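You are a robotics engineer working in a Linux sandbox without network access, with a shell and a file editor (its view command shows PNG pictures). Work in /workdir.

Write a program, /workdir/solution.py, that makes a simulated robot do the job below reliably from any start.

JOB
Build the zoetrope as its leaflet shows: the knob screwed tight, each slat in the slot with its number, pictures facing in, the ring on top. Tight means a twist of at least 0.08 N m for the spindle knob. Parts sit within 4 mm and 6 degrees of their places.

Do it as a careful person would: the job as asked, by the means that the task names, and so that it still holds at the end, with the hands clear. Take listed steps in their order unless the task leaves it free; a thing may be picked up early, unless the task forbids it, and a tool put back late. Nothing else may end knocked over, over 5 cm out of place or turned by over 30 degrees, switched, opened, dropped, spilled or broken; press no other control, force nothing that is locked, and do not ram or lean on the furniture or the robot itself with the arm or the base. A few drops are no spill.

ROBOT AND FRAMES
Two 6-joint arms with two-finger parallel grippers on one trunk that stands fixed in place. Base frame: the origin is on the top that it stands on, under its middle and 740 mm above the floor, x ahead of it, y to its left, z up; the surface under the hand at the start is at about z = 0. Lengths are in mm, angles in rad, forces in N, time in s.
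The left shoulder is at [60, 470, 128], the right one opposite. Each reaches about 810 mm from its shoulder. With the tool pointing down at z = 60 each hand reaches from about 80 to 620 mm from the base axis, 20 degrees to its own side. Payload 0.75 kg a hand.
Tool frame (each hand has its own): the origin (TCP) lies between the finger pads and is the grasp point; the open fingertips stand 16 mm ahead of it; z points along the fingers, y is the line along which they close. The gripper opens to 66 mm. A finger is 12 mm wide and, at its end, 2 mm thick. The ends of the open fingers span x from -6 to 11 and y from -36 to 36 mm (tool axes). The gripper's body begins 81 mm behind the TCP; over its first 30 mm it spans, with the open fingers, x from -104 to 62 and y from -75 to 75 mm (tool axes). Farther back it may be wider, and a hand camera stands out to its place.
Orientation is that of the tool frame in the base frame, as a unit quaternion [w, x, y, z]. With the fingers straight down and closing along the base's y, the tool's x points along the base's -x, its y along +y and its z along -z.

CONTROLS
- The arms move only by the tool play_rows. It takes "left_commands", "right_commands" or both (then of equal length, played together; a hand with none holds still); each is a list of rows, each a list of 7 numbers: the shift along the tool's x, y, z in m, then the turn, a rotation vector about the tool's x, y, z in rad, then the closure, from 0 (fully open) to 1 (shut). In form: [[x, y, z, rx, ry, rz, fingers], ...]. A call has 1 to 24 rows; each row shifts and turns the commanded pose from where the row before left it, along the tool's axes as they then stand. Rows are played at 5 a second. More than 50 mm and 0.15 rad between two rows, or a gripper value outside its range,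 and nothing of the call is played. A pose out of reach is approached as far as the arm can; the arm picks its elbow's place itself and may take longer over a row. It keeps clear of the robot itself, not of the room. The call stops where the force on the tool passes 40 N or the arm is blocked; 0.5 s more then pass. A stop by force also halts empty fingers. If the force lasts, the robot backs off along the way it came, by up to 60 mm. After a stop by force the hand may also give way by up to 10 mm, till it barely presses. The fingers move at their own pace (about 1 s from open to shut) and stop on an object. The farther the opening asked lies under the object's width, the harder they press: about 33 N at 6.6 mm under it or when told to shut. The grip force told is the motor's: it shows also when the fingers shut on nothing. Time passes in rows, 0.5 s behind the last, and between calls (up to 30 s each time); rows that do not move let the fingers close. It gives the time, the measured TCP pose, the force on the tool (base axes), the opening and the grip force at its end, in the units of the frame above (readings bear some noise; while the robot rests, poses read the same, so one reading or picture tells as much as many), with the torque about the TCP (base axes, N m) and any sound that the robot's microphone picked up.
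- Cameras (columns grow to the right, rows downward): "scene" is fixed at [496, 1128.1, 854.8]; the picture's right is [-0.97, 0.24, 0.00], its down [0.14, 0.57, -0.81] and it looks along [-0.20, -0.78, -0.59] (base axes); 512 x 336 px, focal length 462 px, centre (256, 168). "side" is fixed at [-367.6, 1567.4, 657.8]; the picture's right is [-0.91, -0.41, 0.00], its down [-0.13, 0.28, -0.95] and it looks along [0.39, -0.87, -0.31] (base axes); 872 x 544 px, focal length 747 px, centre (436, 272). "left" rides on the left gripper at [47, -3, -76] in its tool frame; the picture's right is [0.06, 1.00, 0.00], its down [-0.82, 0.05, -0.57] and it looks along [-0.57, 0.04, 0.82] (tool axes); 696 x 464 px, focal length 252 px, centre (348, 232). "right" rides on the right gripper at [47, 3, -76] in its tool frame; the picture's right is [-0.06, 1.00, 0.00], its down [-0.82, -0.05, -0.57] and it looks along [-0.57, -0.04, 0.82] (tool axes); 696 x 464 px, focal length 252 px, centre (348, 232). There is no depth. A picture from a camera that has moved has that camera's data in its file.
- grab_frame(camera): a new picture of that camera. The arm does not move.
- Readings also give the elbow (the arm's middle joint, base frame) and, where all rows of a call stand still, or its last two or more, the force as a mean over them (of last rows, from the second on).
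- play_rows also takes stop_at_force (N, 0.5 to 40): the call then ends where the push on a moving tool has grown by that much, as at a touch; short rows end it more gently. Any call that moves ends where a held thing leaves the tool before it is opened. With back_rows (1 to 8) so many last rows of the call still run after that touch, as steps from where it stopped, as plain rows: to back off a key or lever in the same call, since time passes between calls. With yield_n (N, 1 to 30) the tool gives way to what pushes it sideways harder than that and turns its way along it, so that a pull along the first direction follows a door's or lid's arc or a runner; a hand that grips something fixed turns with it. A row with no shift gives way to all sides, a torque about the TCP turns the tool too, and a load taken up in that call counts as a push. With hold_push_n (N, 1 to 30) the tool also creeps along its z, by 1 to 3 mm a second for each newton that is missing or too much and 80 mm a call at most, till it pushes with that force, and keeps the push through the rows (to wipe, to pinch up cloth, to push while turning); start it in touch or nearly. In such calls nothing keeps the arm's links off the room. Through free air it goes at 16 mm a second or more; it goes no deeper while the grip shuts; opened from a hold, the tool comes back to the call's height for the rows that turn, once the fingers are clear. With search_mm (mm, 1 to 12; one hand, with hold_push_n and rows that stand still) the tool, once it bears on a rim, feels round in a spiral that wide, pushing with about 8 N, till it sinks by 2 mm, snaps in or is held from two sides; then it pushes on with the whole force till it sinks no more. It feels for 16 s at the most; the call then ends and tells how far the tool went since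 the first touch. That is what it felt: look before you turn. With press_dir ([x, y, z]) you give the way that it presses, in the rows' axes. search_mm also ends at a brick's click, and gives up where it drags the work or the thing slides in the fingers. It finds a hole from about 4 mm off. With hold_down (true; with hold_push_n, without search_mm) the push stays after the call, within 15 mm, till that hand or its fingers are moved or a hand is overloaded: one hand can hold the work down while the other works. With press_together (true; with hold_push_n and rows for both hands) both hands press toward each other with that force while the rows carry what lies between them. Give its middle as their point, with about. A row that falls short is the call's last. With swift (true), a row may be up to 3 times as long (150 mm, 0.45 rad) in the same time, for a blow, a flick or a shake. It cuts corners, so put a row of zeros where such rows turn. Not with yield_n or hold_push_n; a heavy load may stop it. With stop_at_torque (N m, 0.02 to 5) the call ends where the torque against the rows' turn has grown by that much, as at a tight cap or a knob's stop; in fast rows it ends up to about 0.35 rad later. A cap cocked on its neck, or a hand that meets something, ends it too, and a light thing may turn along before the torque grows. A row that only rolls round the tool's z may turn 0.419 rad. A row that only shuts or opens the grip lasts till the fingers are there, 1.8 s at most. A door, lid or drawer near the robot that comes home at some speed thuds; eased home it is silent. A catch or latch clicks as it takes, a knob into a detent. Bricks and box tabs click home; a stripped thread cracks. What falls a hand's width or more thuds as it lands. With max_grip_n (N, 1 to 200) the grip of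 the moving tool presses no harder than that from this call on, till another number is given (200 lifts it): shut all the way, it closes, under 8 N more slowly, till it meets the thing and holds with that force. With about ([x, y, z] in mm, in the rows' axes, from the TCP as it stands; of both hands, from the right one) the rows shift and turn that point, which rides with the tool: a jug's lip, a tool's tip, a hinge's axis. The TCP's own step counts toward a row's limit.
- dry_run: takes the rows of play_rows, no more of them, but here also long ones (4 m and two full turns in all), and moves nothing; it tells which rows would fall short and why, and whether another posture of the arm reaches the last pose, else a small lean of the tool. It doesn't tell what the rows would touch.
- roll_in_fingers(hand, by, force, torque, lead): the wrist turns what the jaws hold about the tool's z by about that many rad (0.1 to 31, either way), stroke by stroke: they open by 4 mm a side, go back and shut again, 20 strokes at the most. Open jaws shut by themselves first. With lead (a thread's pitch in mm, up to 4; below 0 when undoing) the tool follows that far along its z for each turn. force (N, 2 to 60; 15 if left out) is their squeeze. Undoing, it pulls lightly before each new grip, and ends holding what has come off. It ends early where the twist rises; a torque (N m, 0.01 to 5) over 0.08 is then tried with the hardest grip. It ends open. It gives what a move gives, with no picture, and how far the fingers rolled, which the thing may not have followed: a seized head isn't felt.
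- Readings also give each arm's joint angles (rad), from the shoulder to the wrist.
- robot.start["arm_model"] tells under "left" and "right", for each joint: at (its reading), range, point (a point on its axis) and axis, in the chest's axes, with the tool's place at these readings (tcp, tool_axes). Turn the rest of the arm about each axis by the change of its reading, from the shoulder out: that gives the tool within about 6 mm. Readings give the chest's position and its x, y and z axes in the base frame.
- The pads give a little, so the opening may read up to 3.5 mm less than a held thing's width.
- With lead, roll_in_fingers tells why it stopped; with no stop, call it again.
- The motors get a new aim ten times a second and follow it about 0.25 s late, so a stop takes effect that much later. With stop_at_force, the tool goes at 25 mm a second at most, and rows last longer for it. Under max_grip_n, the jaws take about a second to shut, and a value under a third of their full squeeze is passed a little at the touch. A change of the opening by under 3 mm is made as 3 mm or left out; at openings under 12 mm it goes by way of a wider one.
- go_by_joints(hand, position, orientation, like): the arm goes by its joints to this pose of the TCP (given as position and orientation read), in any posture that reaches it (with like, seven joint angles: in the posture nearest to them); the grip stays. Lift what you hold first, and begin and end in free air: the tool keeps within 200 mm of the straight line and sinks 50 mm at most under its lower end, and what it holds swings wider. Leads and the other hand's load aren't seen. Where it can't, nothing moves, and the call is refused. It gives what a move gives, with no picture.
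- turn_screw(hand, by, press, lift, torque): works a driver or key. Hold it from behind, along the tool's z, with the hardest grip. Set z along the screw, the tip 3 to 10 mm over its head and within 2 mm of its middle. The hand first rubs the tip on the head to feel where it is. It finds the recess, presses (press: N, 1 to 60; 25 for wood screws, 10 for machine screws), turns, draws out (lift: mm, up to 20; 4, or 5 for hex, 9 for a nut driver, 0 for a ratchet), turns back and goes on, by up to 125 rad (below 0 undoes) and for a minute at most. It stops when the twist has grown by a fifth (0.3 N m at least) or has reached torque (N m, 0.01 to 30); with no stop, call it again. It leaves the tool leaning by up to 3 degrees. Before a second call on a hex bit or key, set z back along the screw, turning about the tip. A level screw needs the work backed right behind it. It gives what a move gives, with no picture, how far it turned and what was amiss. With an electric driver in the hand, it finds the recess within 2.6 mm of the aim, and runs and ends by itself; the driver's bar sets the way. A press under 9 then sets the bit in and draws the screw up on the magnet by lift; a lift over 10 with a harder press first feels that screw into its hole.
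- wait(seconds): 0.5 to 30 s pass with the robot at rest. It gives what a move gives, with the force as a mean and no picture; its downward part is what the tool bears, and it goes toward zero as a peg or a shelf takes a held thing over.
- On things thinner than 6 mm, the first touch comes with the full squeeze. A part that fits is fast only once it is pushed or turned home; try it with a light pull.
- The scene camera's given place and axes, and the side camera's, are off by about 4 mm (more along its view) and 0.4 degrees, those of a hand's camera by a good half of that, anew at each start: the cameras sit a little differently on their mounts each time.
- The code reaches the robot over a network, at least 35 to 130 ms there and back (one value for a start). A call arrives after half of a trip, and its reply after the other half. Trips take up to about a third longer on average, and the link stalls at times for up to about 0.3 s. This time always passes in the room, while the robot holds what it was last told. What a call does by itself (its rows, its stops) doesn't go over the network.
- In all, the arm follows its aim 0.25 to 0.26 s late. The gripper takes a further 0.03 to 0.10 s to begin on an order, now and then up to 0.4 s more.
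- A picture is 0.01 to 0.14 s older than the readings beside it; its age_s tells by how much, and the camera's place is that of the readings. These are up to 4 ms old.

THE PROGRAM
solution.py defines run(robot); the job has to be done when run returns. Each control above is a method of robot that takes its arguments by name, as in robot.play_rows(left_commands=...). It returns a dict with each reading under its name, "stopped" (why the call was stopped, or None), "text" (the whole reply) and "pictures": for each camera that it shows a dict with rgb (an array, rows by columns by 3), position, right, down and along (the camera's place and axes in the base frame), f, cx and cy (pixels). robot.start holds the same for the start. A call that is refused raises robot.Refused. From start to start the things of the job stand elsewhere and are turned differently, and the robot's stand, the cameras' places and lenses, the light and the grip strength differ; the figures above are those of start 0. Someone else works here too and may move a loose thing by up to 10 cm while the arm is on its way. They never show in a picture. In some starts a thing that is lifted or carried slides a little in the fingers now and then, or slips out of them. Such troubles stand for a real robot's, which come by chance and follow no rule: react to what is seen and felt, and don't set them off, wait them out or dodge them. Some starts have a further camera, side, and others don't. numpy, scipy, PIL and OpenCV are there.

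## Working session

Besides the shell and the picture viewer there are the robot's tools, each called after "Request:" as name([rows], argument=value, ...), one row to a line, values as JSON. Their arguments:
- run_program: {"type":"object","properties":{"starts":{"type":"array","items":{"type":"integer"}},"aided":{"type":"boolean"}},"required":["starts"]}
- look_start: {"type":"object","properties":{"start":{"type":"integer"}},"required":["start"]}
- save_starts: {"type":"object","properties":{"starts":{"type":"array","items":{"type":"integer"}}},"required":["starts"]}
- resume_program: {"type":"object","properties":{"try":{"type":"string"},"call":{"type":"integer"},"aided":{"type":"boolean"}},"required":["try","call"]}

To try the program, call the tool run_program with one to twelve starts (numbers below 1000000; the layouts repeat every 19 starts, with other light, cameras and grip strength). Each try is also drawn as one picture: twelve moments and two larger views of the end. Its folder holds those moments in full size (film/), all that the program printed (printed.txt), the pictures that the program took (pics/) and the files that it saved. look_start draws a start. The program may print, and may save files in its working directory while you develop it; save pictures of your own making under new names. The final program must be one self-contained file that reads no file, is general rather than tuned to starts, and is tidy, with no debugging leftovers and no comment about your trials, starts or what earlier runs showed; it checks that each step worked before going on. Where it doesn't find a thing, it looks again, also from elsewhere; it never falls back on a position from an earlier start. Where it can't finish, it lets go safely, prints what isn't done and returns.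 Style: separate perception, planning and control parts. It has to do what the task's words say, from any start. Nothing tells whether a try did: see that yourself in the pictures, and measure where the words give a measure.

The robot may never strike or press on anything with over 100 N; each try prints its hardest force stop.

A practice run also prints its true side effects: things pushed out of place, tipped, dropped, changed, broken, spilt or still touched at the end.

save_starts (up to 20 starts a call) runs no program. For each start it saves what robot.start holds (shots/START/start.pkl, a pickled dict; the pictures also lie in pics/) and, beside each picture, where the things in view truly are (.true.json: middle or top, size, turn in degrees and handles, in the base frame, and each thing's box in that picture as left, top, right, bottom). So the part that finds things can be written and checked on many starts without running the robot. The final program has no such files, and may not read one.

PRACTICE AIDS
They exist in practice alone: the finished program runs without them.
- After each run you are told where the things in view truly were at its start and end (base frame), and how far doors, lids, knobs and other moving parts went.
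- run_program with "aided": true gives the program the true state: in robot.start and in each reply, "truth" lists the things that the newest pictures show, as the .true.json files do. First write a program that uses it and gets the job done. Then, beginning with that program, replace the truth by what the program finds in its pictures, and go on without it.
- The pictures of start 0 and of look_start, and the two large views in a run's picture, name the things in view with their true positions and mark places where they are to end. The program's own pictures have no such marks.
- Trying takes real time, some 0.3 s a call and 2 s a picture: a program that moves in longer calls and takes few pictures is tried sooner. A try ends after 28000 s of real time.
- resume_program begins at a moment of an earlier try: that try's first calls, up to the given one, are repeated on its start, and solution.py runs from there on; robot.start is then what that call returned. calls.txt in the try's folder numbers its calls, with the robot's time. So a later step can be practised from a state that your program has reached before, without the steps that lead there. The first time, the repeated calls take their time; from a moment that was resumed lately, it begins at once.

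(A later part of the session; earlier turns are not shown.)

```bash
cd /workdir; cat src/35_read.py src/40_filter.py src/45_scene.py src/50_plan.py
```

```text
# ======================================================================================
# Perception: reading the numbers on the slats and on the disc's dial
# ======================================================================================

# Pen strokes of the digits; each point is two hex figures, 0 to 8 across and 0 to 12 upward.
STROKES = ("4c 2b 19 06 13 21 40 61 73 86 79 6b 4c", "1a 4c 40,10 80", "19 2b 4c 6b 79 67 23 00 80",
           "0b 1c 4c 7b 79 57 46 65 83 61 40 21 02", "60 6c 03 83", "7c 0c 17 48 77 84 71 40 11 02",
           "6b 4c 1b 08 13 31 40 61 84 67 48 05", "0c 8c 45 30",
           "46 27 0a 1c 4c 7c 89 67 46 15 03 11 40 71 83 75 46", "11 40 61 84 89 6b 4c 1b 08 25 44 87")
DIAL_RADIUS, DIAL_FLOOR, DIAL_TYPE = 45.5, 7.0, 11.0
SLAT_NUMBER_HEIGHT, SLAT_TYPE = 69.0, 15.5


def number_image(number):
    """A number in ink on blank paper, 28 pixels tall on a sheet of 36 by 48."""
    image, figures = np.zeros((144, 192), np.float32), str(number)
    for place, figure in enumerate(figures):
        for stroke in STROKES[int(figure)].split(","):
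            points = np.array([(int(x, 16) - 4, 6 - int(y, 16)) for x, y in stroke.split()])
            points = points * (8.3 - 0.8 * len(figures), 8) + (96 + 76 * (place - (len(figures) - 1) / 2), 72)
            cv2.polylines(image, [points.astype(np.int32)], False, 1, 17)
    return cv2.GaussianBlur(cv2.resize(image, (48, 36), interpolation=cv2.INTER_AREA), (0, 0), 1.3)


NUMBER_IMAGES = {number: number_image(number) for number in NUMBERS}


def likeness(view, middle, right, up, height, numbers):
    """How well print of this height at this place matches each number; zeros where it is out of sight."""
    columns, rows = np.meshgrid(np.arange(-27.5, 28), np.arange(-22.5, 23))
    pixels = view.project(middle + (columns[..., None] * right - rows[..., None] * up) * height / 28)
    if view.shows(pixels).mean() < 0.9:
        return np.zeros(len(numbers))
    ink = -view.sample(pixels).mean(2)
    return np.array([cv2.matchTemplate(ink, NUMBER_IMAGES[n], cv2.TM_CCOEFF_NORMED).max() for n in numbers])


def read_slat(view, slat):
    """How well a slat's face matches each of the twelve numbers."""
    middle = carry(slat, (-SLAT_THICKNESS / 2, 0, SLAT_NUMBER_HEIGHT))
    return likeness(view, middle, -slat[:3, 1], slat[:3, 2], SLAT_TYPE, NUMBERS)


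def read_dial(view, disc):
    """How far the disc's frame has to turn till its numbers match, or None where the reading is unsure."""
    def score(frame):
        return sum(max(0.0, likeness(view, carry(frame, DIAL_RADIUS * toward(-n * 30 * DEG) + DIAL_FLOOR * Z),
                                     -frame[:3, 1], frame[:3, 0], DIAL_TYPE, [n])[0] - 0.4) for n in NUMBERS)

    for angles in (np.r_[-16:17:2, 30:331:30] * DEG, np.arange(0, 360, 3) * DEG):
        scores = np.array([score(disc @ pose(axes=turn(angle * Z))) for angle in angles])
        best = angles[scores.argmax()]
        near = np.abs(wrapped(angles - best)) < 7 * DEG
        if scores.max() > 1.5 * scores[~near].max() + 0.4:
            return best + np.average(wrapped(angles - best), weights=near * np.maximum(scores - scores.max() / 2, 0))
    return None


# ======================================================================================
# Perception: calibrating the arms against the things that their cameras see
# ======================================================================================

class Calibration:
    """A Kalman filter over both arms' errors and the poses of the landmarks (the foot and the disc)."""

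    PICTURE_NOISE = spread(0.06 * DEG, 0.15)

    def __init__(self, chains):
        self.chains = chains
        size = len(Chain.ERRORS)
        self.block = {"left": slice(0, size), "right": slice(size, 2 * size),
                      "foot": slice(2 * size, 2 * size + 6), "disc": slice(2 * size + 6, 2 * size + 12)}
        self.errors = {side: np.zeros(size) for side in SIDES}
        self.landmarks, self.misfit = {}, 0.0
        self.covariance = np.diag(np.r_[Chain.ERRORS, Chain.ERRORS, np.ones(12)] ** 2)

    def mount(self, side):
        """The camera's pose in its tool's frame."""
        return twisted(CAMERA[side], self.errors[side][Chain.MOUNT])

    def true_tool(self, side, joints, read):
        return self.chains[side].distortion(joints, self.errors[side]) @ read

    def joints_for(self, side, tool, margin=0.0):
        """The joint readings at which the tool truly is at this pose, or None."""
        chain, read = self.chains[side], tool
        for _ in range(3):
            joints = chain.solve(read)
            if joints is None:
                return None
            read = inverse(chain.distortion(joints, self.errors[side])) @ tool
        return chain.solve(read, margin)

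    def refresh(self, view):
        """Gives a hand's view the poses that follow from the present estimate."""
        view.tool = self.true_tool(view.side, view.joints, view.read)
        view.camera = view.tool @ self.mount(view.side)
        return view

    def set_landmark(self, name, frame, covariance):
        block = self.block[name]
        self.landmarks[name] = frame
        self.covariance[block, :] = self.covariance[:, block] = 0
        self.covariance[block, block] = covariance

    def loosen(self, name, covariance):
        self.covariance[self.block[name], self.block[name]] += covariance

    def distrust(self, side):
        self.covariance[self.block[side], self.block[side]] += np.diag(Chain.ERRORS ** 2) / 4

    def sensitivity(self, view, point, name=None):
        """How the apparent pose of a thing at this point changes with the state, and the picture's own noise."""
        def moved_to_point(origin):
            return np.block([[np.eye(3), np.zeros((3, 3))], [cross_matrix(origin - point), np.eye(3)]])

        arm = self.chains[view.side].distortion_slopes(view.joints, self.errors[view.side])
        arm = moved_to_point(np.zeros(3)) @ arm
        from_eye = moved_to_point(view.eye)
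        arm[:, Chain.MOUNT] = from_eye @ np.kron(np.eye(2), view.tool[:3, :3])
        slopes = np.zeros((6, len(self.covariance)))
        slopes[:, self.block[view.side]] = -arm
        if name:
            slopes[:, self.block[name]] = np.eye(6)
        return slopes, from_eye @ self.PICTURE_NOISE @ from_eye.T

    def doubt(self, view, point, name=None):
        """Covariance of the pose at which a thing appears in a view."""
        slopes, noise = self.sensitivity(view, point, name)
        return slopes @ self.covariance @ slopes.T + noise

    def observe(self, view, name, fit):
        """Learns from a landmark's fit. False where it disagrees too much with what is known."""
        slopes, noise = self.sensitivity(view, fit.pose[:3, 3], name)
        noise = noise + 0.002 * slopes @ self.covariance @ slopes.T
        return self.update(fit, twist_between(self.landmarks[name], fit.pose), slopes, noise)

    def observe_fingers(self, side, fit):
        """Learns the mount from a fit of the fingers, made in the tool's frame."""
        slopes = np.zeros((6, len(self.covariance)))
        slopes[:, self.block[side]][:, Chain.MOUNT] = -np.block(
            [[np.eye(3), np.zeros((3, 3))], [cross_matrix(self.mount(side)[:3, 3]), np.eye(3)]])
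        return self.update(fit, twist_between(np.eye(4), fit.pose), slopes, spread(1 * DEG, 0.3))

    def update(self, fit, surprise, slopes, noise):
        values, vectors = np.linalg.eigh(fit.information)
        known = values > 1e-6
        root = (vectors[:, known] * np.sqrt(values[known])).T
        surprise = root @ surprise + vectors[:, known].T @ fit.gradient / np.sqrt(values[known])
        slopes = root @ slopes
        variance = slopes @ self.covariance @ slopes.T + root @ noise @ root.T + np.eye(len(root))
        self.misfit = float(surprise @ np.linalg.solve(variance, surprise))
        if self.misfit > 60:
            return False
        gain = np.linalg.solve(variance * max(1.0, self.misfit / 15), slopes @ self.covariance).T
        change = gain @ surprise
        self.covariance = self.covariance - gain @ slopes @ self.covariance
        self.covariance = (self.covariance + self.covariance.T) / 2
        for side in SIDES:
            self.errors[side] = self.errors[side] + change[self.block[side]]
        for name, frame in self.landmarks.items():
            self.landmarks[name] = twisted(frame, change[self.block[name]])
        return True


# ======================================================================================
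# Perception: what is known of the table
# ======================================================================================

class Scene:
    """Where each thing is, and how far the zoetrope is built. Slats go by their numbers."""

    def __init__(self, calibration):
        self.landmarks = calibration.landmarks
        self.places = {}            # things that lie or stand loose
        self.hints = {}             # where a thing that is not yet found may be
        self.boards = {}
        self.cloths = []            # the middles of crumpled cloths, under which a small part may lie
        self.mounted = ["foot"]     # in the order of building

    @property
    def base(self):
        """The landmark that tells where the spindle is."""
        return "disc" if "disc" in self.mounted else "foot"

    @property
    def axis(self):
        return self.landmarks[self.base][:3, 3] * (1, 1, 0)

    def seat(self, name):
        """Where a part belongs."""
        if name in NUMBERS:
            return self.landmarks["disc"] @ slot_frame(name) @ pose(-SLOT_DEPTH * Z)
        return pose(self.axis + SEATS[name] * Z)

    def frame(self, name):
        """Where a thing is, or None."""
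        if name in self.mounted and name != self.base:
            return self.seat(name)
        return self.landmarks.get(name, self.places.get(name))

    def forget(self, name):
        """Drops a loose thing's place, keeping it as a hint."""
        frame = self.landmarks.pop(name, self.places.pop(name, None))
        if frame is not None:
            self.hints[name] = [frame[:3, 3]]

    def turn_disc(self, angle):
        """Notes that the disc has turned, and with it whatever stands on it."""
        motion = turned_about(self.axis, angle * Z)
        for frames in (self.places, self.landmarks):
            frames.update({name: motion @ frame for name, frame in frames.items()
                           if name != "foot" and length((frame[:3, 3] - self.axis)[:2]) < DISC_RADIUS})

    def things(self, but=()):
        frames = {name: self.frame(name) for name in [*self.mounted, *self.landmarks, *self.places] if name not in but}
        return {name: frame for name, frame in frames.items() if frame is not None}

    def hulls(self, but=()):
        return [carry(frame, body) for name, frame in self.things(but).items() for body in bodies(name)]

    @property
    def far_wall(self):
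        """The x beyond which the wall behind the leaflet may stand."""
        return self.places["leaflet"][0, 3] + LEAFLET_DEPTH if "leaflet" in self.places else math.inf

    def floor(self, points, skirt=0.0):
        """The height of the table or board under some points; skirt widens the boards."""
        height = np.zeros(np.shape(points)[:-1])
        for board in self.boards.values():
            x, y, _ = np.moveaxis(carry(inverse(board), points), -1, 0)
            over = (x > BOARD_NEAR - skirt) & (x < BOARD_FAR + skirt) & (np.abs(y) < BOARD_HALF + skirt)
            height = np.maximum(height, BOARD_TOP * over)
        return height

    def shape(self, name):
        """The outline that a thing shows as the building stands."""
        if name in TUBES:
            return lambda eye: tube_outline(eye, TUBES[name])
        if name == "foot" and "bearing" in self.mounted:
            return lambda eye: joined([foot_base_outline(eye), spindle_outline(eye, SEATS["disc"])])
        if name == "disc":
            slots = [number for number in NUMBERS if number not in self.mounted]
            return lambda eye: disc_outline(eye, slots, name not in self.mounted)
        return {"foot": foot_outline, "ring": ring_outline}.get(name, lambda eye: slat_outline(eye, 14))


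# ======================================================================================
# Planning: room to move
# ======================================================================================

SIDE_WALL = -602.0      # the y beyond which the wall on the right may stand
ELBOW_LIMIT = SIDE_WALL + 57.0
FIXTURES = [drum(50, 0, 100), drum(25, 100, 500)]       # the robot's mast
ARM_BASE = [drum(108, 0, 8), drum(68, 0, 170)]
HANGING_CLOTH = [drum(0.85 * CLOTH_RADIUS, -CLOTH_HANG, 0)]
BOARD = box((BOARD_NEAR, BOARD_FAR), (-BOARD_HALF, BOARD_HALF), (0, RACK_BAR))
RACK = box((-10, 10), (-BOARD_HALF, BOARD_HALF), (BOARD_TOP, RACK_BAR))
BOARD_EDGES = np.r_[box(np.arange(BOARD_NEAR, BOARD_FAR, 5), (-BOARD_HALF, BOARD_HALF), [BOARD_TOP]),
                    box((BOARD_NEAR, BOARD_FAR), np.arange(-BOARD_HALF, BOARD_HALF + 1, 5), [BOARD_TOP])]


def surface(hulls, spacing):
    """Points spread over the faces of convex bodies."""
    points = []
    for corners in hulls:
        for a, b, c in corners[ConvexHull(corners).simplices]:
            count = 1 + int(max(length(b - a), length(c - a), length(c - b)) / spacing)
            points += [a + ((b - a) * i + (c - a) * j) / count for i in range(count + 1) for j in range(count + 1 - i)]
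    points = np.array(points)
    return points[np.unique(np.round(points / spacing), axis=0, return_index=True)[1]]


@functools.lru_cache(None)
def surface_of(name):
    special = {"mast": FIXTURES, "arm base": ARM_BASE, "rack": [RACK], "hand": hand_hulls(FULL_GAP)}
    return surface(special.get(name) or bodies(name), 14 if name in ("leaflet", "mast", "arm base", "hand") else 5)


def hand_hulls(gap):
    """The two fingers, the gripper's body and the wrist."""
    finger = np.concatenate([box(xs, (gap / 2, gap / 2 + thickness), [z]) for xs, thickness, z in (
        ((-1, 9), 2, FINGER_TIP), ((-8, 13), 11, -4), ((-29, 30), 29, -50), ((-29, 30), 30, -80))])
    body = np.r_[box((-106, 62), (-28, 28), (-79, -150)), box((-24, 24), (-75, 75), (-76, -115))]
    return [finger, finger * (1, -1, 1), body, box((-45, 45), (-45, 45), (-150, -245))]


class Room:
    """Tells how near a hand, with what it holds, comes to the things round it."""

    def __init__(self, scene, cloud, hulls, hanging=None):
        self.scene, self.cloud, self.corners = scene, cloud.astype(np.float32), np.concatenate(hulls)
        self.hanging = hanging and Room(scene, cloud, hanging)
        self.planes = [np.unique(np.round(ConvexHull(hull).equations, 4), axis=0).astype(np.float32) for hull in hulls]
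        self.extent = self.corners.min(0) - 60, self.corners.max(0) + 60

    def side_gap(self, tool):
        local = (self.cloud - tool[:3, 3].astype(np.float32)) @ tool[:3, :3].astype(np.float32)
        local = local[((local > self.extent[0]) & (local < self.extent[1])).all(1)].T
        xs, ys, _ = carry(tool, self.corners).T
        to_wall = min(60.0, ys.min() - SIDE_WALL, self.scene.far_wall - xs.max())
        return min(float((planes[:, :3] @ local + planes[:, 3:]).max(0).min(initial=to_wall)) for planes in self.planes)

    def floor_gap(self, tool, skirt=2.0):
        corners = carry(tool, self.corners)
        return float((corners[:, 2] - self.scene.floor(corners, skirt)).min())

    def gap(self, tool):
        below = self.hanging.gap(pose(tool[:3, 3])) if self.hanging else math.inf
        return min(self.side_gap(tool), self.floor_gap(tool) - 8, below)


class Planner:
    """Chooses poses for the hands, and ways between them."""

    MARGINS = (22.0, 13.0, 6.0)

    def __init__(self, scene, arms):
        self.scene, self.arms = scene, arms

    def cloud(self, but=()):
        """Points on everything that stands on the table."""
        frames = [*self.scene.things(but).items(), ("mast", pose()), *(("rack", b) for b in self.scene.boards.values())]
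        frames += [("arm base", pose(arm.chain.shoulder * (1, 1, 0))) for arm in self.arms]
        return np.concatenate([carry(frame, surface_of(name)) for name, frame in frames])

    def room(self, arm, gap=None, but=(), other_hand=True):
        clouds, hulls = [self.cloud([*but, *(each.load for each in self.arms)])], hand_hulls(arm.gap if gap is None else gap)
        for other in self.arms:
            if other is not arm and other_hand:
                clouds.append(carry(other.tool, surface_of("hand")))
                if other.load:
                    clouds.append(carry(other.tool @ other.in_hand, surface_of(other.load)))
        if arm.load == "cloth":
            return Room(self.scene, np.concatenate(clouds), hulls, HANGING_CLOTH)
        if arm.load:
            hulls.append(carry(arm.in_hand, np.concatenate(bodies(arm.load))))
        return Room(self.scene, np.concatenate(clouds), hulls)

    def effort(self, arm, tool):
        """How awkward a pose is for an arm; infinite where it is out of reach."""
        joints = arm.calibration.joints_for(arm.side, tool, 0.07)
        if joints is None or joints[4] < 0.25 or arm.chain.elbow_y(joints) < ELBOW_LIMIT:
            return math.inf
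        bend = joints[2] - arm.chain.kink
        cost = 4 * max(0, 1.15 - bend) ** 2 + 2 * max(0, bend - 2.4) ** 2 + 0.12 * joints[5] ** 2 + 0.3 * joints[3] ** 2
        cramped = joints[2] > 2.65 or length((carry(tool, -100 * Z) - arm.chain.shoulder)[:2]) < 180
        return cost + 10 * cramped + 3 * sum(np.abs(joints - shunned).max() < 0.2 for shunned in arm.shunned)

    def best_pose(self, arm, options, room, enough=10.0):
        """Of (cost, pose, stand-off) options, the cheapest with room, as (cost, pose); or (inf, None)."""
        best = math.inf, None
        for cost, tool, off in sorted(options, key=lambda option: option[0]):
            if cost >= best[0]:
                break
            if room.floor_gap(tool) < 0.5:
                continue
            cost += max(self.effort(arm, end) for end in (tool, shifted(tool, off)))
            if cost < best[0]:
                gap = min(room.side_gap(shifted(tool, off * share)) for share in (0, 0.3, 0.6, 1))
                cost += 6 * max(0, 1 - gap / enough) ** 2 + sum(room.floor_gap(tool, skirt) < 0 for skirt in (5, 8, 12))
                if gap > 0.15 * enough and cost < best[0]:
                    best = cost, tool
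        return best

    def viewpoint(self, arm, point, distance, swing=0.0, lean=10 * DEG, row=105):
        """A pose from which the hand's camera has a point in its open upper part, or None."""
        ray = CAMERA[arm.side][:3, :3] @ unit([0, (row - 232) / 252, 1])
        facing, options = heading(point - arm.chain.shoulder) + swing, []
        for yaw, tip, far in itertools.product(np.arange(-180, 180, 20) * DEG, np.arange(-30, 50, 15) * DEG, (1, 1.3)):
            axes = tool_axes(facing + yaw, lean + tip)
            tool = pose(point - axes @ (CAMERA[arm.side][:3, 3] + far * distance * ray), axes)
            options.append((yaw ** 2 + 3 * tip ** 2 + 3 * (far - 1), tool, 0 * Z))
        return self.best_pose(arm, options, self.room(arm), 40)[1]

    def route(self, arm, goal):
        """Joint angles through which the arm reaches the goal's with as much room to spare as can be had."""
        room = self.room(arm)
        for margin in self.MARGINS:
            corners = self.route_with(arm, goal, room, margin)
            if corners:
                return corners
        raise Trouble(f"the {arm.side} hand has no free way")

    def route_with(self, arm, goal, room, margin):
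        """The shortest way that keeps a margin from things, except near ends that are nearer to them; or None."""
        def true_tool(joints):
            return arm.calibration.true_tool(arm.side, joints, arm.chain.forward(joints))

        def apart(first, second):
            twist = twist_between(first, second)
            return length(twist[3:]) + 130 * length(twist[:3])

        def spare(joints):
            tool = true_tool(joints)
            needed = min(margin, *(gap - 3 + margin / 110 * apart(end, tool) for end, gap in ends))
            return min(room.gap(tool) - needed, arm.chain.elbow_y(joints) - ELBOW_LIMIT + 12)

        def is_open(first, second):
            span, share = 600 * np.abs(second - first)[:3].sum() + 250 * np.abs(second - first)[3:].sum() + 1, 0.0
            while share < 1:
                extra = spare(first + share * (second - first))
                if extra < 0:
                    return False
                share += (10 + extra) / span
            return True

        ends = [(tool, room.gap(tool)) for tool in (arm.tool, true_tool(goal))]
        if is_open(arm.joints, goal):
            return [goal]
        nodes = [arm.joints, goal] + [via for via in self.vias(arm, goal) if spare(via) > 0]
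        places = np.array([arm.chain.forward(node)[:3, 3] for node in nodes]) * (1, 1, 1.6)
        costs = np.linalg.norm(places[:, None] - places, axis=2) + 30
        costs += 40 * np.linalg.norm(np.array(nodes)[:, None] - nodes, axis=2)
        checked = set()
        while True:
            before, path = dijkstra(costs, indices=0, return_predecessors=True)[1], [1]
            if before[1] < 0:
                return None
            while path[0]:
                path.insert(0, before[path[0]])
            for leg in set(zip(path, path[1:])) - checked:
                checked.add(leg)
                if not is_open(nodes[leg[0]], nodes[leg[1]]):
                    costs[leg] = 0
                    break
            else:
                return [nodes[index] for index in path[1:]]

    def vias(self, arm, goal):
        """Joint angles of poses along the way, raised and drawn in."""
        for share in (0, 0.25, 0.5, 0.75, 1):
            tool = arm.chain.forward(arm.joints + share * (goal - arm.joints))
            out = (tool[:3, 3] - arm.chain.shoulder) * (1, 1, 0)
            for rise, radius in itertools.product((0, 35, 80, 150), (length(out), length(out) - 60, 390, 290)):
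                joints = arm.chain.solve(shifted(tool, rise * Z + unit(out) * radius - out), 0.05)
                if joints is not None and (rise or radius != length(out)):
                    yield joints
```

```bash
cd /workdir; cat src/55_grips.py src/60_arm.py
```

```text
# ======================================================================================
# Planning: grips, and where to put things
# ======================================================================================

STAND_OFF = 45.0
YAWS = np.arange(-180, 180, 15) * DEG
Grip = namedtuple("Grip", "arm hold gap")     # hold: the tool's pose in the part's frame


def grip_width(name):
    if name in TUBES:
        return 2 * TUBES[name].radius
    widths = {"foot": 2 * SPINDLE_RADIUS, "disc": 2 * HUB_RADIUS, "ring": RING_RADIUS + 1 - RING_INNER}
    return widths.get(name, SLAT_THICKNESS)


def pinch(point, axes, depth, middle=PAD_MIDDLE):
    """The tool's pose with a point between its pads, so deep behind the fingertips."""
    return pose(point, axes) @ pose((-middle, 0, depth - FINGER_TIP))


def tube_grips(name, frame):
    """(cost, pose) of the ways to take a small part by its round wall; a lying one so that it can be stood up."""
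    def overreach(lean, depth, under):
        return max(0, 1.5 + 5 * abs(math.sin(lean)) + depth * math.cos(lean) - under)

    radius, height = TUBES[name][:2]
    centre, lying = middle_of(name, frame), tilt_of(frame) > 45 * DEG
    under = radius if lying else height / 2
    if lying:
        ways = itertools.product(heading(frame[:3, 2]) + np.array([0, math.pi]), np.array([55, 48, 42, -35]) * DEG)
    else:
        ways = itertools.product(YAWS, np.array([0, 20, 32, 44, 54, -20, -32]) * DEG)
    for yaw, lean in ways:
        depth = np.clip((under - 1.5 - 5 * abs(math.sin(lean))) / math.cos(lean), 3, 8)
        point, axes = centre + overreach(lean, depth, under) * Z, tool_axes(yaw, lean)
        if lying:
            point -= overreach(math.pi / 2 - abs(lean), depth, height / 2) * np.sign(lean) * toward(yaw)
        else:
            axes = turn_onto(Z, frame[:3, 2]) @ axes
        middle = 0 if name == "knob" and not lean else PAD_MIDDLE
        yield (0 if lying or not lean else 3 + 2 * lean ** 2), pinch(point, axes, depth, middle)


def grips(name, frame):
    """(cost, pose) of the ways to take a part."""
    if name in TUBES:
        return list(tube_grips(name, frame))
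    if name == "ring":
        wall = (RING_RADIUS + 1 + RING_INNER) / 2
        holds = [pinch(wall * toward(yaw) + 3 * Z, tool_axes(yaw + sign * math.pi / 2), 0)
                 for yaw in YAWS for sign in (1, -1)]
    elif name in NUMBERS:
        holds = [pinch(SLAT_HEIGHT * Z, tool_axes(sign * math.pi / 2), 17) for sign in (1, -1)]
    elif name == "foot":
        return [(3 * lean, frame @ pinch(62 * Z, tool_axes(yaw, lean), 8))
                for yaw in YAWS for lean in np.array([0, 14, 28]) * DEG]
    else:
        holds = [pinch(12 * Z, tool_axes(yaw), 0) for yaw in YAWS]
    return [(0, frame @ hold) for hold in holds]


def work_seat(planner):
    """The place on the disc's rim at which both hands set slats in best; x points outward."""
    def cost(seat):
        options = [(0, tool, 25 * seat[:3, 0]) for _, tool in grips(1, seat)]
        return max(planner.best_pose(arm, options, room, 25)[0] for arm in planner.arms) + 0.05 * seat[0, 0]

    scene = planner.scene
    room = Room(scene, planner.cloud(scene.mounted), hand_hulls(20))
    rim_top = pose(SLOT_RADIUS * X + (SEATS["disc"] + RIM_TOP) * Z)
    return min((pose(scene.axis, turn(angle * Z)) @ rim_top for angle in YAWS), key=cost)


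def turn_to_work(planner, number):
    """How far the disc has to turn to bring a slot to the work place."""
    return wrapped(heading(work_seat(planner)[:3, 0]) - heading(planner.scene.seat(number)[:3, 0]))


def choose_grip(planner, name):
    """The hand and the hold that make a part easiest to take and to mount."""
    def onward(arm, hold):
        if name in NUMBERS:
            return planner.effort(arm, work @ hold)
        if name == "disc":
            return min(3, planner.effort(arm, pose(scene.axis + SPINDLE_TOP * Z, work[:3, :3] @ turn(30 * DEG * Z)) @ hold))
        return max((planner.effort(arm, pose(spot, frame[:3, :3]) @ hold) for spot in way), default=0)

    scene, best = planner.scene, (math.inf, None)
    frame, work, way = scene.frame(name), work_seat(planner), way_to_better_site(planner) if name == "foot" else []
    sunk = scene.floor(frame[:3, 3]) - carry(frame, np.concatenate(bodies(name)))[:, 2].min()
    frame = shifted(frame, max(0, sunk) * Z)
    for arm, spare in itertools.product([arm for arm in planner.arms if not arm.load], (22, 12)):
        gap = grip_width(name) + spare
        options = [(cost + 6 / spare + onward(arm, inverse(frame) @ tool), tool, STAND_OFF * Z)
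                   for cost, tool in grips(name, frame)]
        cost, tool = planner.best_pose(arm, options, planner.room(arm, gap, [name], other_hand=False))
        if cost < best[0]:
            best = cost, Grip(arm, inverse(frame) @ tool, gap)
    if best[1] is None:
        raise Trouble(f"no hand can take the {title(name)}")
    return best[1]


def choose_centring(planner, offset):
    """The grip on the ring, where it belongs, whose fingers close along its offset and so push it back."""
    seat, best = planner.scene.seat("ring"), (math.inf, None)
    gap = grip_width("ring") + 14 + 2 * length(offset)
    options = [(20 * (tool[:3, 0] @ unit(offset)) ** 2, tool, STAND_OFF * Z) for _, tool in grips("ring", seat)]
    for arm in planner.arms:
        cost, tool = planner.best_pose(arm, options, planner.room(arm, gap, planner.scene.mounted, other_hand=False))
        if cost < best[0]:
            best = cost, Grip(arm, inverse(seat) @ tool, gap)
    if best[1] is None:
        raise Trouble("no hand can centre the ring")
    return best[1]


def choose_placing(planner, arm, place, turn_cost=0.0):
    """(cost, frame) of the part in hand standing at a place, turned as suits the arm best."""
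    options = [(turn_cost * yaw ** 2, place @ pose(axes=turn(yaw * Z)) @ inverse(arm.in_hand), 35 * Z) for yaw in YAWS]
    room = Room(planner.scene, planner.cloud([arm.load, *planner.scene.mounted]), hand_hulls(arm.gap + 16))
    cost, tool = planner.best_pose(arm, options, room)
    return cost, None if tool is None else tool @ arm.in_hand


def spot_gaps(planner, spots, but=()):
    """How far each spot on the table is from the nearest thing or board's edge."""
    cloud = np.concatenate([planner.cloud(but), *(carry(board, BOARD_EDGES) for board in planner.scene.boards.values())])
    return cKDTree(cloud[cloud[:, 2] < 150, :2]).query(np.asarray(spots)[..., :2])[0]


def free_spots(planner, arm, room):
    """Spots in a hand's easy reach with this much room round them, the handiest first."""
    middle = arm.chain.shoulder * (1, 1, 0) + 330 * toward(-np.sign(arm.chain.shoulder[1]) * 0.6)
    spots = box(np.arange(-220, 161, 20), np.arange(-200, 201, 20), [0])
    spots = middle + spots[np.argsort(np.linalg.norm(spots, axis=1), kind="stable")]
    return spots[(spot_gaps(planner, spots) > room) & (np.abs(spots[:, 1]) < abs(arm.chain.shoulder[1]) - room / 2)]


def choose_spot(planner, arm):
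    """The frame in which to stand the part in hand on a free spot."""
    radius = np.linalg.norm(np.concatenate(bodies(arm.load))[:, :2], axis=1).max()
    drop = max(0, 1 - carry(inverse(arm.in_hand), hand_hulls(arm.gap)[0])[:, 2].min())      # the fingers may stand out
    best = math.inf, None
    for spot in free_spots(planner, arm, radius + 30):
        option = choose_placing(planner, arm, pose(spot + (planner.scene.floor(spot) + drop) * Z))
        best = min(best, option, key=lambda each: each[0])
        if best[0] < 2:
            return best[1]
    if best[1] is None:
        raise Trouble(f"there is no room to put the {title(arm.load)} down")
    return best[1]


def choose_cloth_way(planner, arm, start, goal):
    """A hand's poses at both ends for carrying a cloth unturned; the fingertips stay above any part under it."""
    def best(place, yaw):
        point = place + (planner.scene.floor(place) + 17) * Z
        options = [(3 * lean ** 2, pinch(point, tool_axes(yaw, lean), 0), CLOTH_HANG * Z)
                   for lean in np.arange(0, 41, 8) * DEG]
        return planner.best_pose(arm, options, room)

    room = Room(planner.scene, planner.cloud(["cloth", *TUBES]), hand_hulls(FULL_GAP))
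    ways = [(best(start, yaw), best(goal, yaw)) for yaw in YAWS]
    (_, first), (_, second) = min(ways, key=lambda way: way[0][0] + way[1][0])
    if first is None or second is None:
        raise Trouble("the cloth is out of reach")
    return first, second


def way_to_better_site(planner):
    """Spots through which to slide the foot, ending where both hands reach it clearly better; none if all is well."""
    def cost(spots):
        reach = np.max([np.linalg.norm((spots - arm.chain.shoulder)[..., :2], axis=-1) for arm in planner.arms], 0)
        return reach + 0.15 * np.linalg.norm(spots - start, axis=-1)

    def open_from(first, spots):
        shares = np.linspace(0, 1, 12)[:, None]
        gaps = spot_gaps(planner, first + shares[..., None] * (spots - first), planner.scene.mounted) - FOOT_RADIUS
        return spots[(gaps > np.minimum(18, gaps[0] - 2 + 30 * shares)).all(0)]

    start, sites = planner.scene.axis, box(np.arange(235, 340, 5), np.arange(-60, 100, 5), [0])
    sites = sites[cost(sites) < cost(start) - 15]
    ways = [[site] for site in open_from(start, sites)]
    ways += [[via, site] for via in open_from(start, start + 35 * rim(8)) for site in open_from(via, sites)]
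    return min(ways, key=lambda way: cost(way[-1]) + 15 * len(way) + 0.01 * length(way[-1] - way[0]), default=[])


def title(name):
    return f"slat {name}" if name in NUMBERS else name


def choose_turning(planner, angle):
    """The grip, on the disc's rim or on a slat in it, for turning it by this angle; and the width that it takes."""
    scene, best = planner.scene, (math.inf, None, None)
    disc, onward = scene.frame("disc"), turned_about(scene.axis, angle * Z)
    for arm, number in itertools.product([arm for arm in planner.arms if not arm.load], NUMBERS):
        seated = number in scene.mounted
        width = SLAT_THICKNESS if seated else DISC_RADIUS - RIM_INNER
        tip = (0, 0, SLAT_HEIGHT - SLOT_DEPTH - 17) if seated else ((DISC_RADIUS + RIM_INNER) / 2 - SLOT_RADIUS, 0, -6)
        tools = [disc @ slot_frame(number) @ pinch(tip, tool_axes(sign * math.pi / 2), 0) for sign in (1, -1)]
        options = [(planner.effort(arm, onward @ tool), tool, STAND_OFF * Z) for tool in tools
                   if abs(wrapped(heading(-tool[:3, 0]) - heading(tool[:3, 3] - arm.chain.shoulder)) + angle) < 2.6]
        cost, tool = planner.best_pose(arm, options, planner.room(arm, width + 14, ["disc", number], other_hand=False))
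        if cost < best[0]:
            best = cost, Grip(arm, inverse(disc) @ tool, width + 14), width
    if best[1] is None:
        raise Trouble("no hand can turn the disc")
    return best[1:]


# ======================================================================================
# Control: one arm
# ======================================================================================

class Arm:
    """Moves one hand through true poses, making up for its joints' friction and errors."""

    SLACK = np.array([3, 10, 7, 3, 3, 3]) / 1000    # a joint stops this far short of its aim,
    SAG = np.array([0, 8, 0, 0, 0, 0]) / 1000       # and gravity adds this
    JITTER = np.array([2, 2.5, 2.5, 2, 2, 2]) / 1000
    SHOULDER, ROLL = np.eye(6)[[1, 5]]
    SUBSETS = [np.array(bits) for bits in itertools.product((False, True), repeat=6)]

    def __init__(self, robot, side, calibration):
        self.robot, self.side, self.calibration = robot, side, calibration
        self.chain = calibration.chains[side]
        self.closure, self.parked = 0.0, False
        self.load = self.origin = None          # what it holds, and where that stood
        self.in_hand = self.as_taken = None     # that thing's pose in the tool's frame, now and at first
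        self.camera_offsets, self.casts = [], []
        self.shunned = []       # joint angles at which, or on the way to which, it was stopped
        self.take(robot.start)
        self.aim = self.joints.copy()

    def take(self, reply):
        """Stores a reply's readings, with the joint angles refined by the tool's finer pose reading."""
        w, x, y, z = reply[self.side + "_orientation"]
        read = pose(reply[self.side + "_position"], Rotation.from_quat([x, y, z, w]).as_matrix())
        joints = np.array(reply[self.side + "_joint angles"])[Chain.USED]
        weights = np.repeat([1.0, 0.012], 3)
        slopes = np.r_[self.chain.jacobian(joints, read[:3, 3]) * weights[:, None], np.eye(6)]
        misfit = np.r_[twist_between(self.chain.forward(joints), read) * weights, np.zeros(6)]
        self.joints = joints + np.linalg.lstsq(slopes, misfit, rcond=None)[0]
        self.read = pose(read[:3, 3], self.chain.forward(self.joints)[:3, :3])
        self.gap = reply[self.side + "_finger_gap"]
        self.moment = np.array(reply[self.side + "_moment"])
        return reply

    @property
    def tool(self):
        return self.calibration.true_tool(self.side, self.joints, self.read)

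    @property
    def load_frame(self):
        return self.tool @ self.in_hand

    def joints_for(self, tool, margin=0.03):
        joints = self.calibration.joints_for(self.side, tool, margin)
        if joints is None:
            raise Trouble(f"the {self.side} hand cannot reach {np.round(tool[:3, 3])}")
        return joints

    def look(self):
        """A new picture from this hand, with the fingers masked."""
        picture = self.robot.grab_frame(camera=self.side)["pictures"][self.side]
        axes = np.array([picture["right"], picture["down"], picture["along"]]).T
        read = pose(picture["position"], Rotation.from_matrix(axes).as_matrix()) @ inverse(CAMERA[self.side])
        self.camera_offsets.append(read[:3, 3] - self.read[:3, 3])
        view = View(picture, None)
        view.side, view.joints, view.gap = self.side, self.joints, self.gap
        view.read = shifted(read, -np.median(self.camera_offsets, axis=0))
        self.calibration.refresh(view)
        view = view.without(carry(view.tool, hull) for hull in finger_hulls(self.gap))
        self.casts += [cast for cast in [table_cast(view)] if cast is not None]
        if self.casts:
            cast = np.median(self.casts, 0).astype(np.float32)
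            view.rgb = np.minimum(view.rgb * cast, 255 * cast.min())    # what is overexposed stays colourless
        return view

    def play(self, aims, **options):
        """Commands these joint angles, one row each. False where the arm was stopped."""
        for first in range(0, len(aims), 24):
            poses = [self.chain.forward(aim) for aim in [self.aim, *aims[first:first + 24]]]
            steps = [inverse(before) @ after for before, after in zip(poses, poses[1:])]
            rows = [[*map(float, np.r_[step[:3, 3] / 1000, turn_of(step[:3, :3])]), self.closure] for step in steps]
            if self.take(self.robot.play_rows(**{self.side + "_commands": rows}, **options))["stopped"]:
                self.aim = self.joints.copy()
                return False
            self.aim = np.array(aims[first:first + 24][-1])
        return True

    def paced(self, corners, speed):
        """Joint angles along a polyline, one for each row, easing in and out; speed is in mm a row."""
        fine = [corners[0]]
        for before, after in zip(corners, corners[1:]):
            count = 1 + int(np.abs(after - before).max() / 0.1)
            fine += [before + (after - before) * (i + 1) / count for i in range(count)]
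        poses = [self.chain.forward(joints) for joints in fine]
        twists = [twist_between(before, after) for before, after in zip(poses, poses[1:])]
        rows = np.r_[0, np.cumsum([max(length(t[3:]) / speed, length(t[:3]) / min(0.11, speed / 150), 1e-6)
                                   for t in twists])]
        ramp = [0.4, 0.7] if rows[-1] > 3 else []
        shares = np.cumsum(ramp + [1.0] * math.ceil(rows[-1] - 2 * sum(ramp)) + ramp[::-1])
        return np.array([np.interp(shares / shares[-1] * rows[-1], rows, joint) for joint in np.array(fine).T]).T

    def follow(self, corners, speed=35.0, free=True, **options):
        """Takes the joints through these readings; a move in free air also corrects the idea of the aim."""
        path = self.paced([self.joints, *corners], speed)
        way, aims = np.clip((self.aim + self.SAG - self.joints) / self.SLACK, -1, 1), []
        for before, after in zip([self.joints, *path], path):
            way = np.clip(way + (after - before) / 0.002, -1, 1)
            aims.append(after + way * self.SLACK - self.SAG)
        done = self.play(aims, **options)
        if done and free:
            self.aim = self.aim + 0.8 * (self.joints - path[-1])
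        return done

    def glide(self, tool, speed=15.0, free=True, **options):
        """Moves the tool along a straight line."""
        start = self.tool
        twist = twist_between(start, tool)
        count = 1 + int(max(length(twist[3:]) / 15, length(twist[:3]) / 0.1))
        corners = [self.joints_for(twisted(start, twist * (i + 1) / count)) for i in range(count)]
        return self.follow(corners, speed, free, **options)

    def nudge(self, change, rows=1, free=True, **options):
        """Moves some joints a little and lets the others rest."""
        wanted = self.joints + change
        start = self.joints + np.sign(change) * self.SLACK - self.SAG
        done = self.play([start + change * (i + 1) / rows for i in range(rows)], **options)
        if done and free:
            self.aim = self.aim + 0.5 * (self.joints - wanted) * (change != 0)
        return done

    def settle(self, tool, tolerance, point=(0, 0, 0), tries=8):
        """Corrects the pose with as few joints as will do. The tolerance is a twist at a point of the tool."""
        for attempt in range(tries + 1):
            now, wanted = self.tool @ pose(point), tool @ pose(point)
            error = twist_between(now, wanted) / tolerance
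            if np.abs(error).max() < 1 or attempt == tries:
                return np.abs(error).max() < 1
            if length(wanted[:3, 3] - now[:3, 3]) > 15:
                self.glide(tool)
                continue
            slopes = self.chain.jacobian(self.joints, now[:3, 3]) / np.asarray(tolerance)[:, None]
            options = []
            for subset in self.SUBSETS[1:]:
                change = np.zeros(6)
                change[subset] = np.linalg.lstsq(np.r_[slopes[:, subset], np.eye(subset.sum()) / 0.05],
                                                 np.r_[error, np.zeros(subset.sum())], rcond=None)[0]
                jitter = ((slopes * self.JITTER)[:, subset] ** 2).sum()
                options.append((length(error - slopes @ change) ** 2 + 0.15 * jitter, change))
            self.nudge(min(options, key=lambda option: option[0])[1])

    def set_gap(self, gap):
        """Opens or shuts the fingers and waits for them."""
        closure = float(np.clip(1 - gap / FULL_GAP, 0, 1))
        if closure != self.closure:
            self.closure = closure
            self.play([self.aim] * 2)

    def relax(self):
        """Takes back whatever the command has beyond where the tool is."""
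        self.follow([self.joints])

    def above(self, tool, depth):
        """The pose from which the shoulder alone lowers the tool to this one."""
        joints = self.joints_for(tool) - self.SHOULDER * depth / length((tool[:3, 3] - self.chain.shoulder)[:2])
        return self.calibration.true_tool(self.side, joints, self.chain.forward(joints))

    def lower(self, depth, rows=3, free=False):
        """Lowers the tool by the shoulder alone, which keeps its course and presses softly."""
        return self.nudge(self.SHOULDER * depth / length((self.tool[:3, 3] - self.chain.shoulder)[:2]), rows, free)

    def roll(self, angle, step=0.4, **options):
        """Turns the last joint's aim and leaves the others."""
        rows = math.ceil(abs(angle) / step)
        return self.play([self.aim + self.ROLL * angle * (i + 1) / rows for i in range(rows)], **options)

    def drag(self, shift):
        """Slides a heavy thing over the table, taking some of its weight and leading it as far as it trails."""
        start, lead, count = self.tool, 10 * Z, 1 + int(length(shift) / 20)
        for share in np.minimum(np.arange(1, count + 3) / count, 1):
            goal = shifted(start, shift * share)
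            if not self.play(self.paced([self.aim, self.joints_for(shifted(goal, lead)) - self.SAG], 6)):
                break
            lead = np.clip(lead + 0.6 * (goal - self.tool)[:3, 3] * (1, 1, 0), -25, 25)
        self.relax()

    def feel_round(self, width):
        """Presses lightly and feels in a spiral for a hole."""
        self.play([self.aim] * 3, hold_push_n=5, search_mm=width)
        self.aim = self.joints.copy()


class Mover:
    """Takes the hands across the table, one at a time."""

    def __init__(self, planner):
        self.planner, self.arms = planner, planner.arms

    def other(self, arm):
        return next(each for each in self.arms if each is not arm)

    def nearest(self, point):
        """The arms without a load, the one nearest to a point first."""
        return sorted((arm for arm in self.arms if not arm.load), key=lambda arm: length(point - arm.chain.shoulder))

    def travel(self, arm, tool):
        other = self.other(arm)
        if not other.load:
            self.park(other)
        arm.parked = False
        if not arm.follow(self.planner.route(arm, arm.joints_for(tool))):
            arm.shunned.append(arm.joints_for(tool))
            raise Trouble(f"the {arm.side} hand was stopped on its way")

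    def park(self, arm):
        if not arm.parked:
            sign = np.sign(arm.chain.shoulder[1])
            goal = arm.joints_for(pose((300, 340 * sign, 260), tool_axes(-0.5 * sign)))
            arm.parked = arm.follow(self.planner.route(arm, goal))
```

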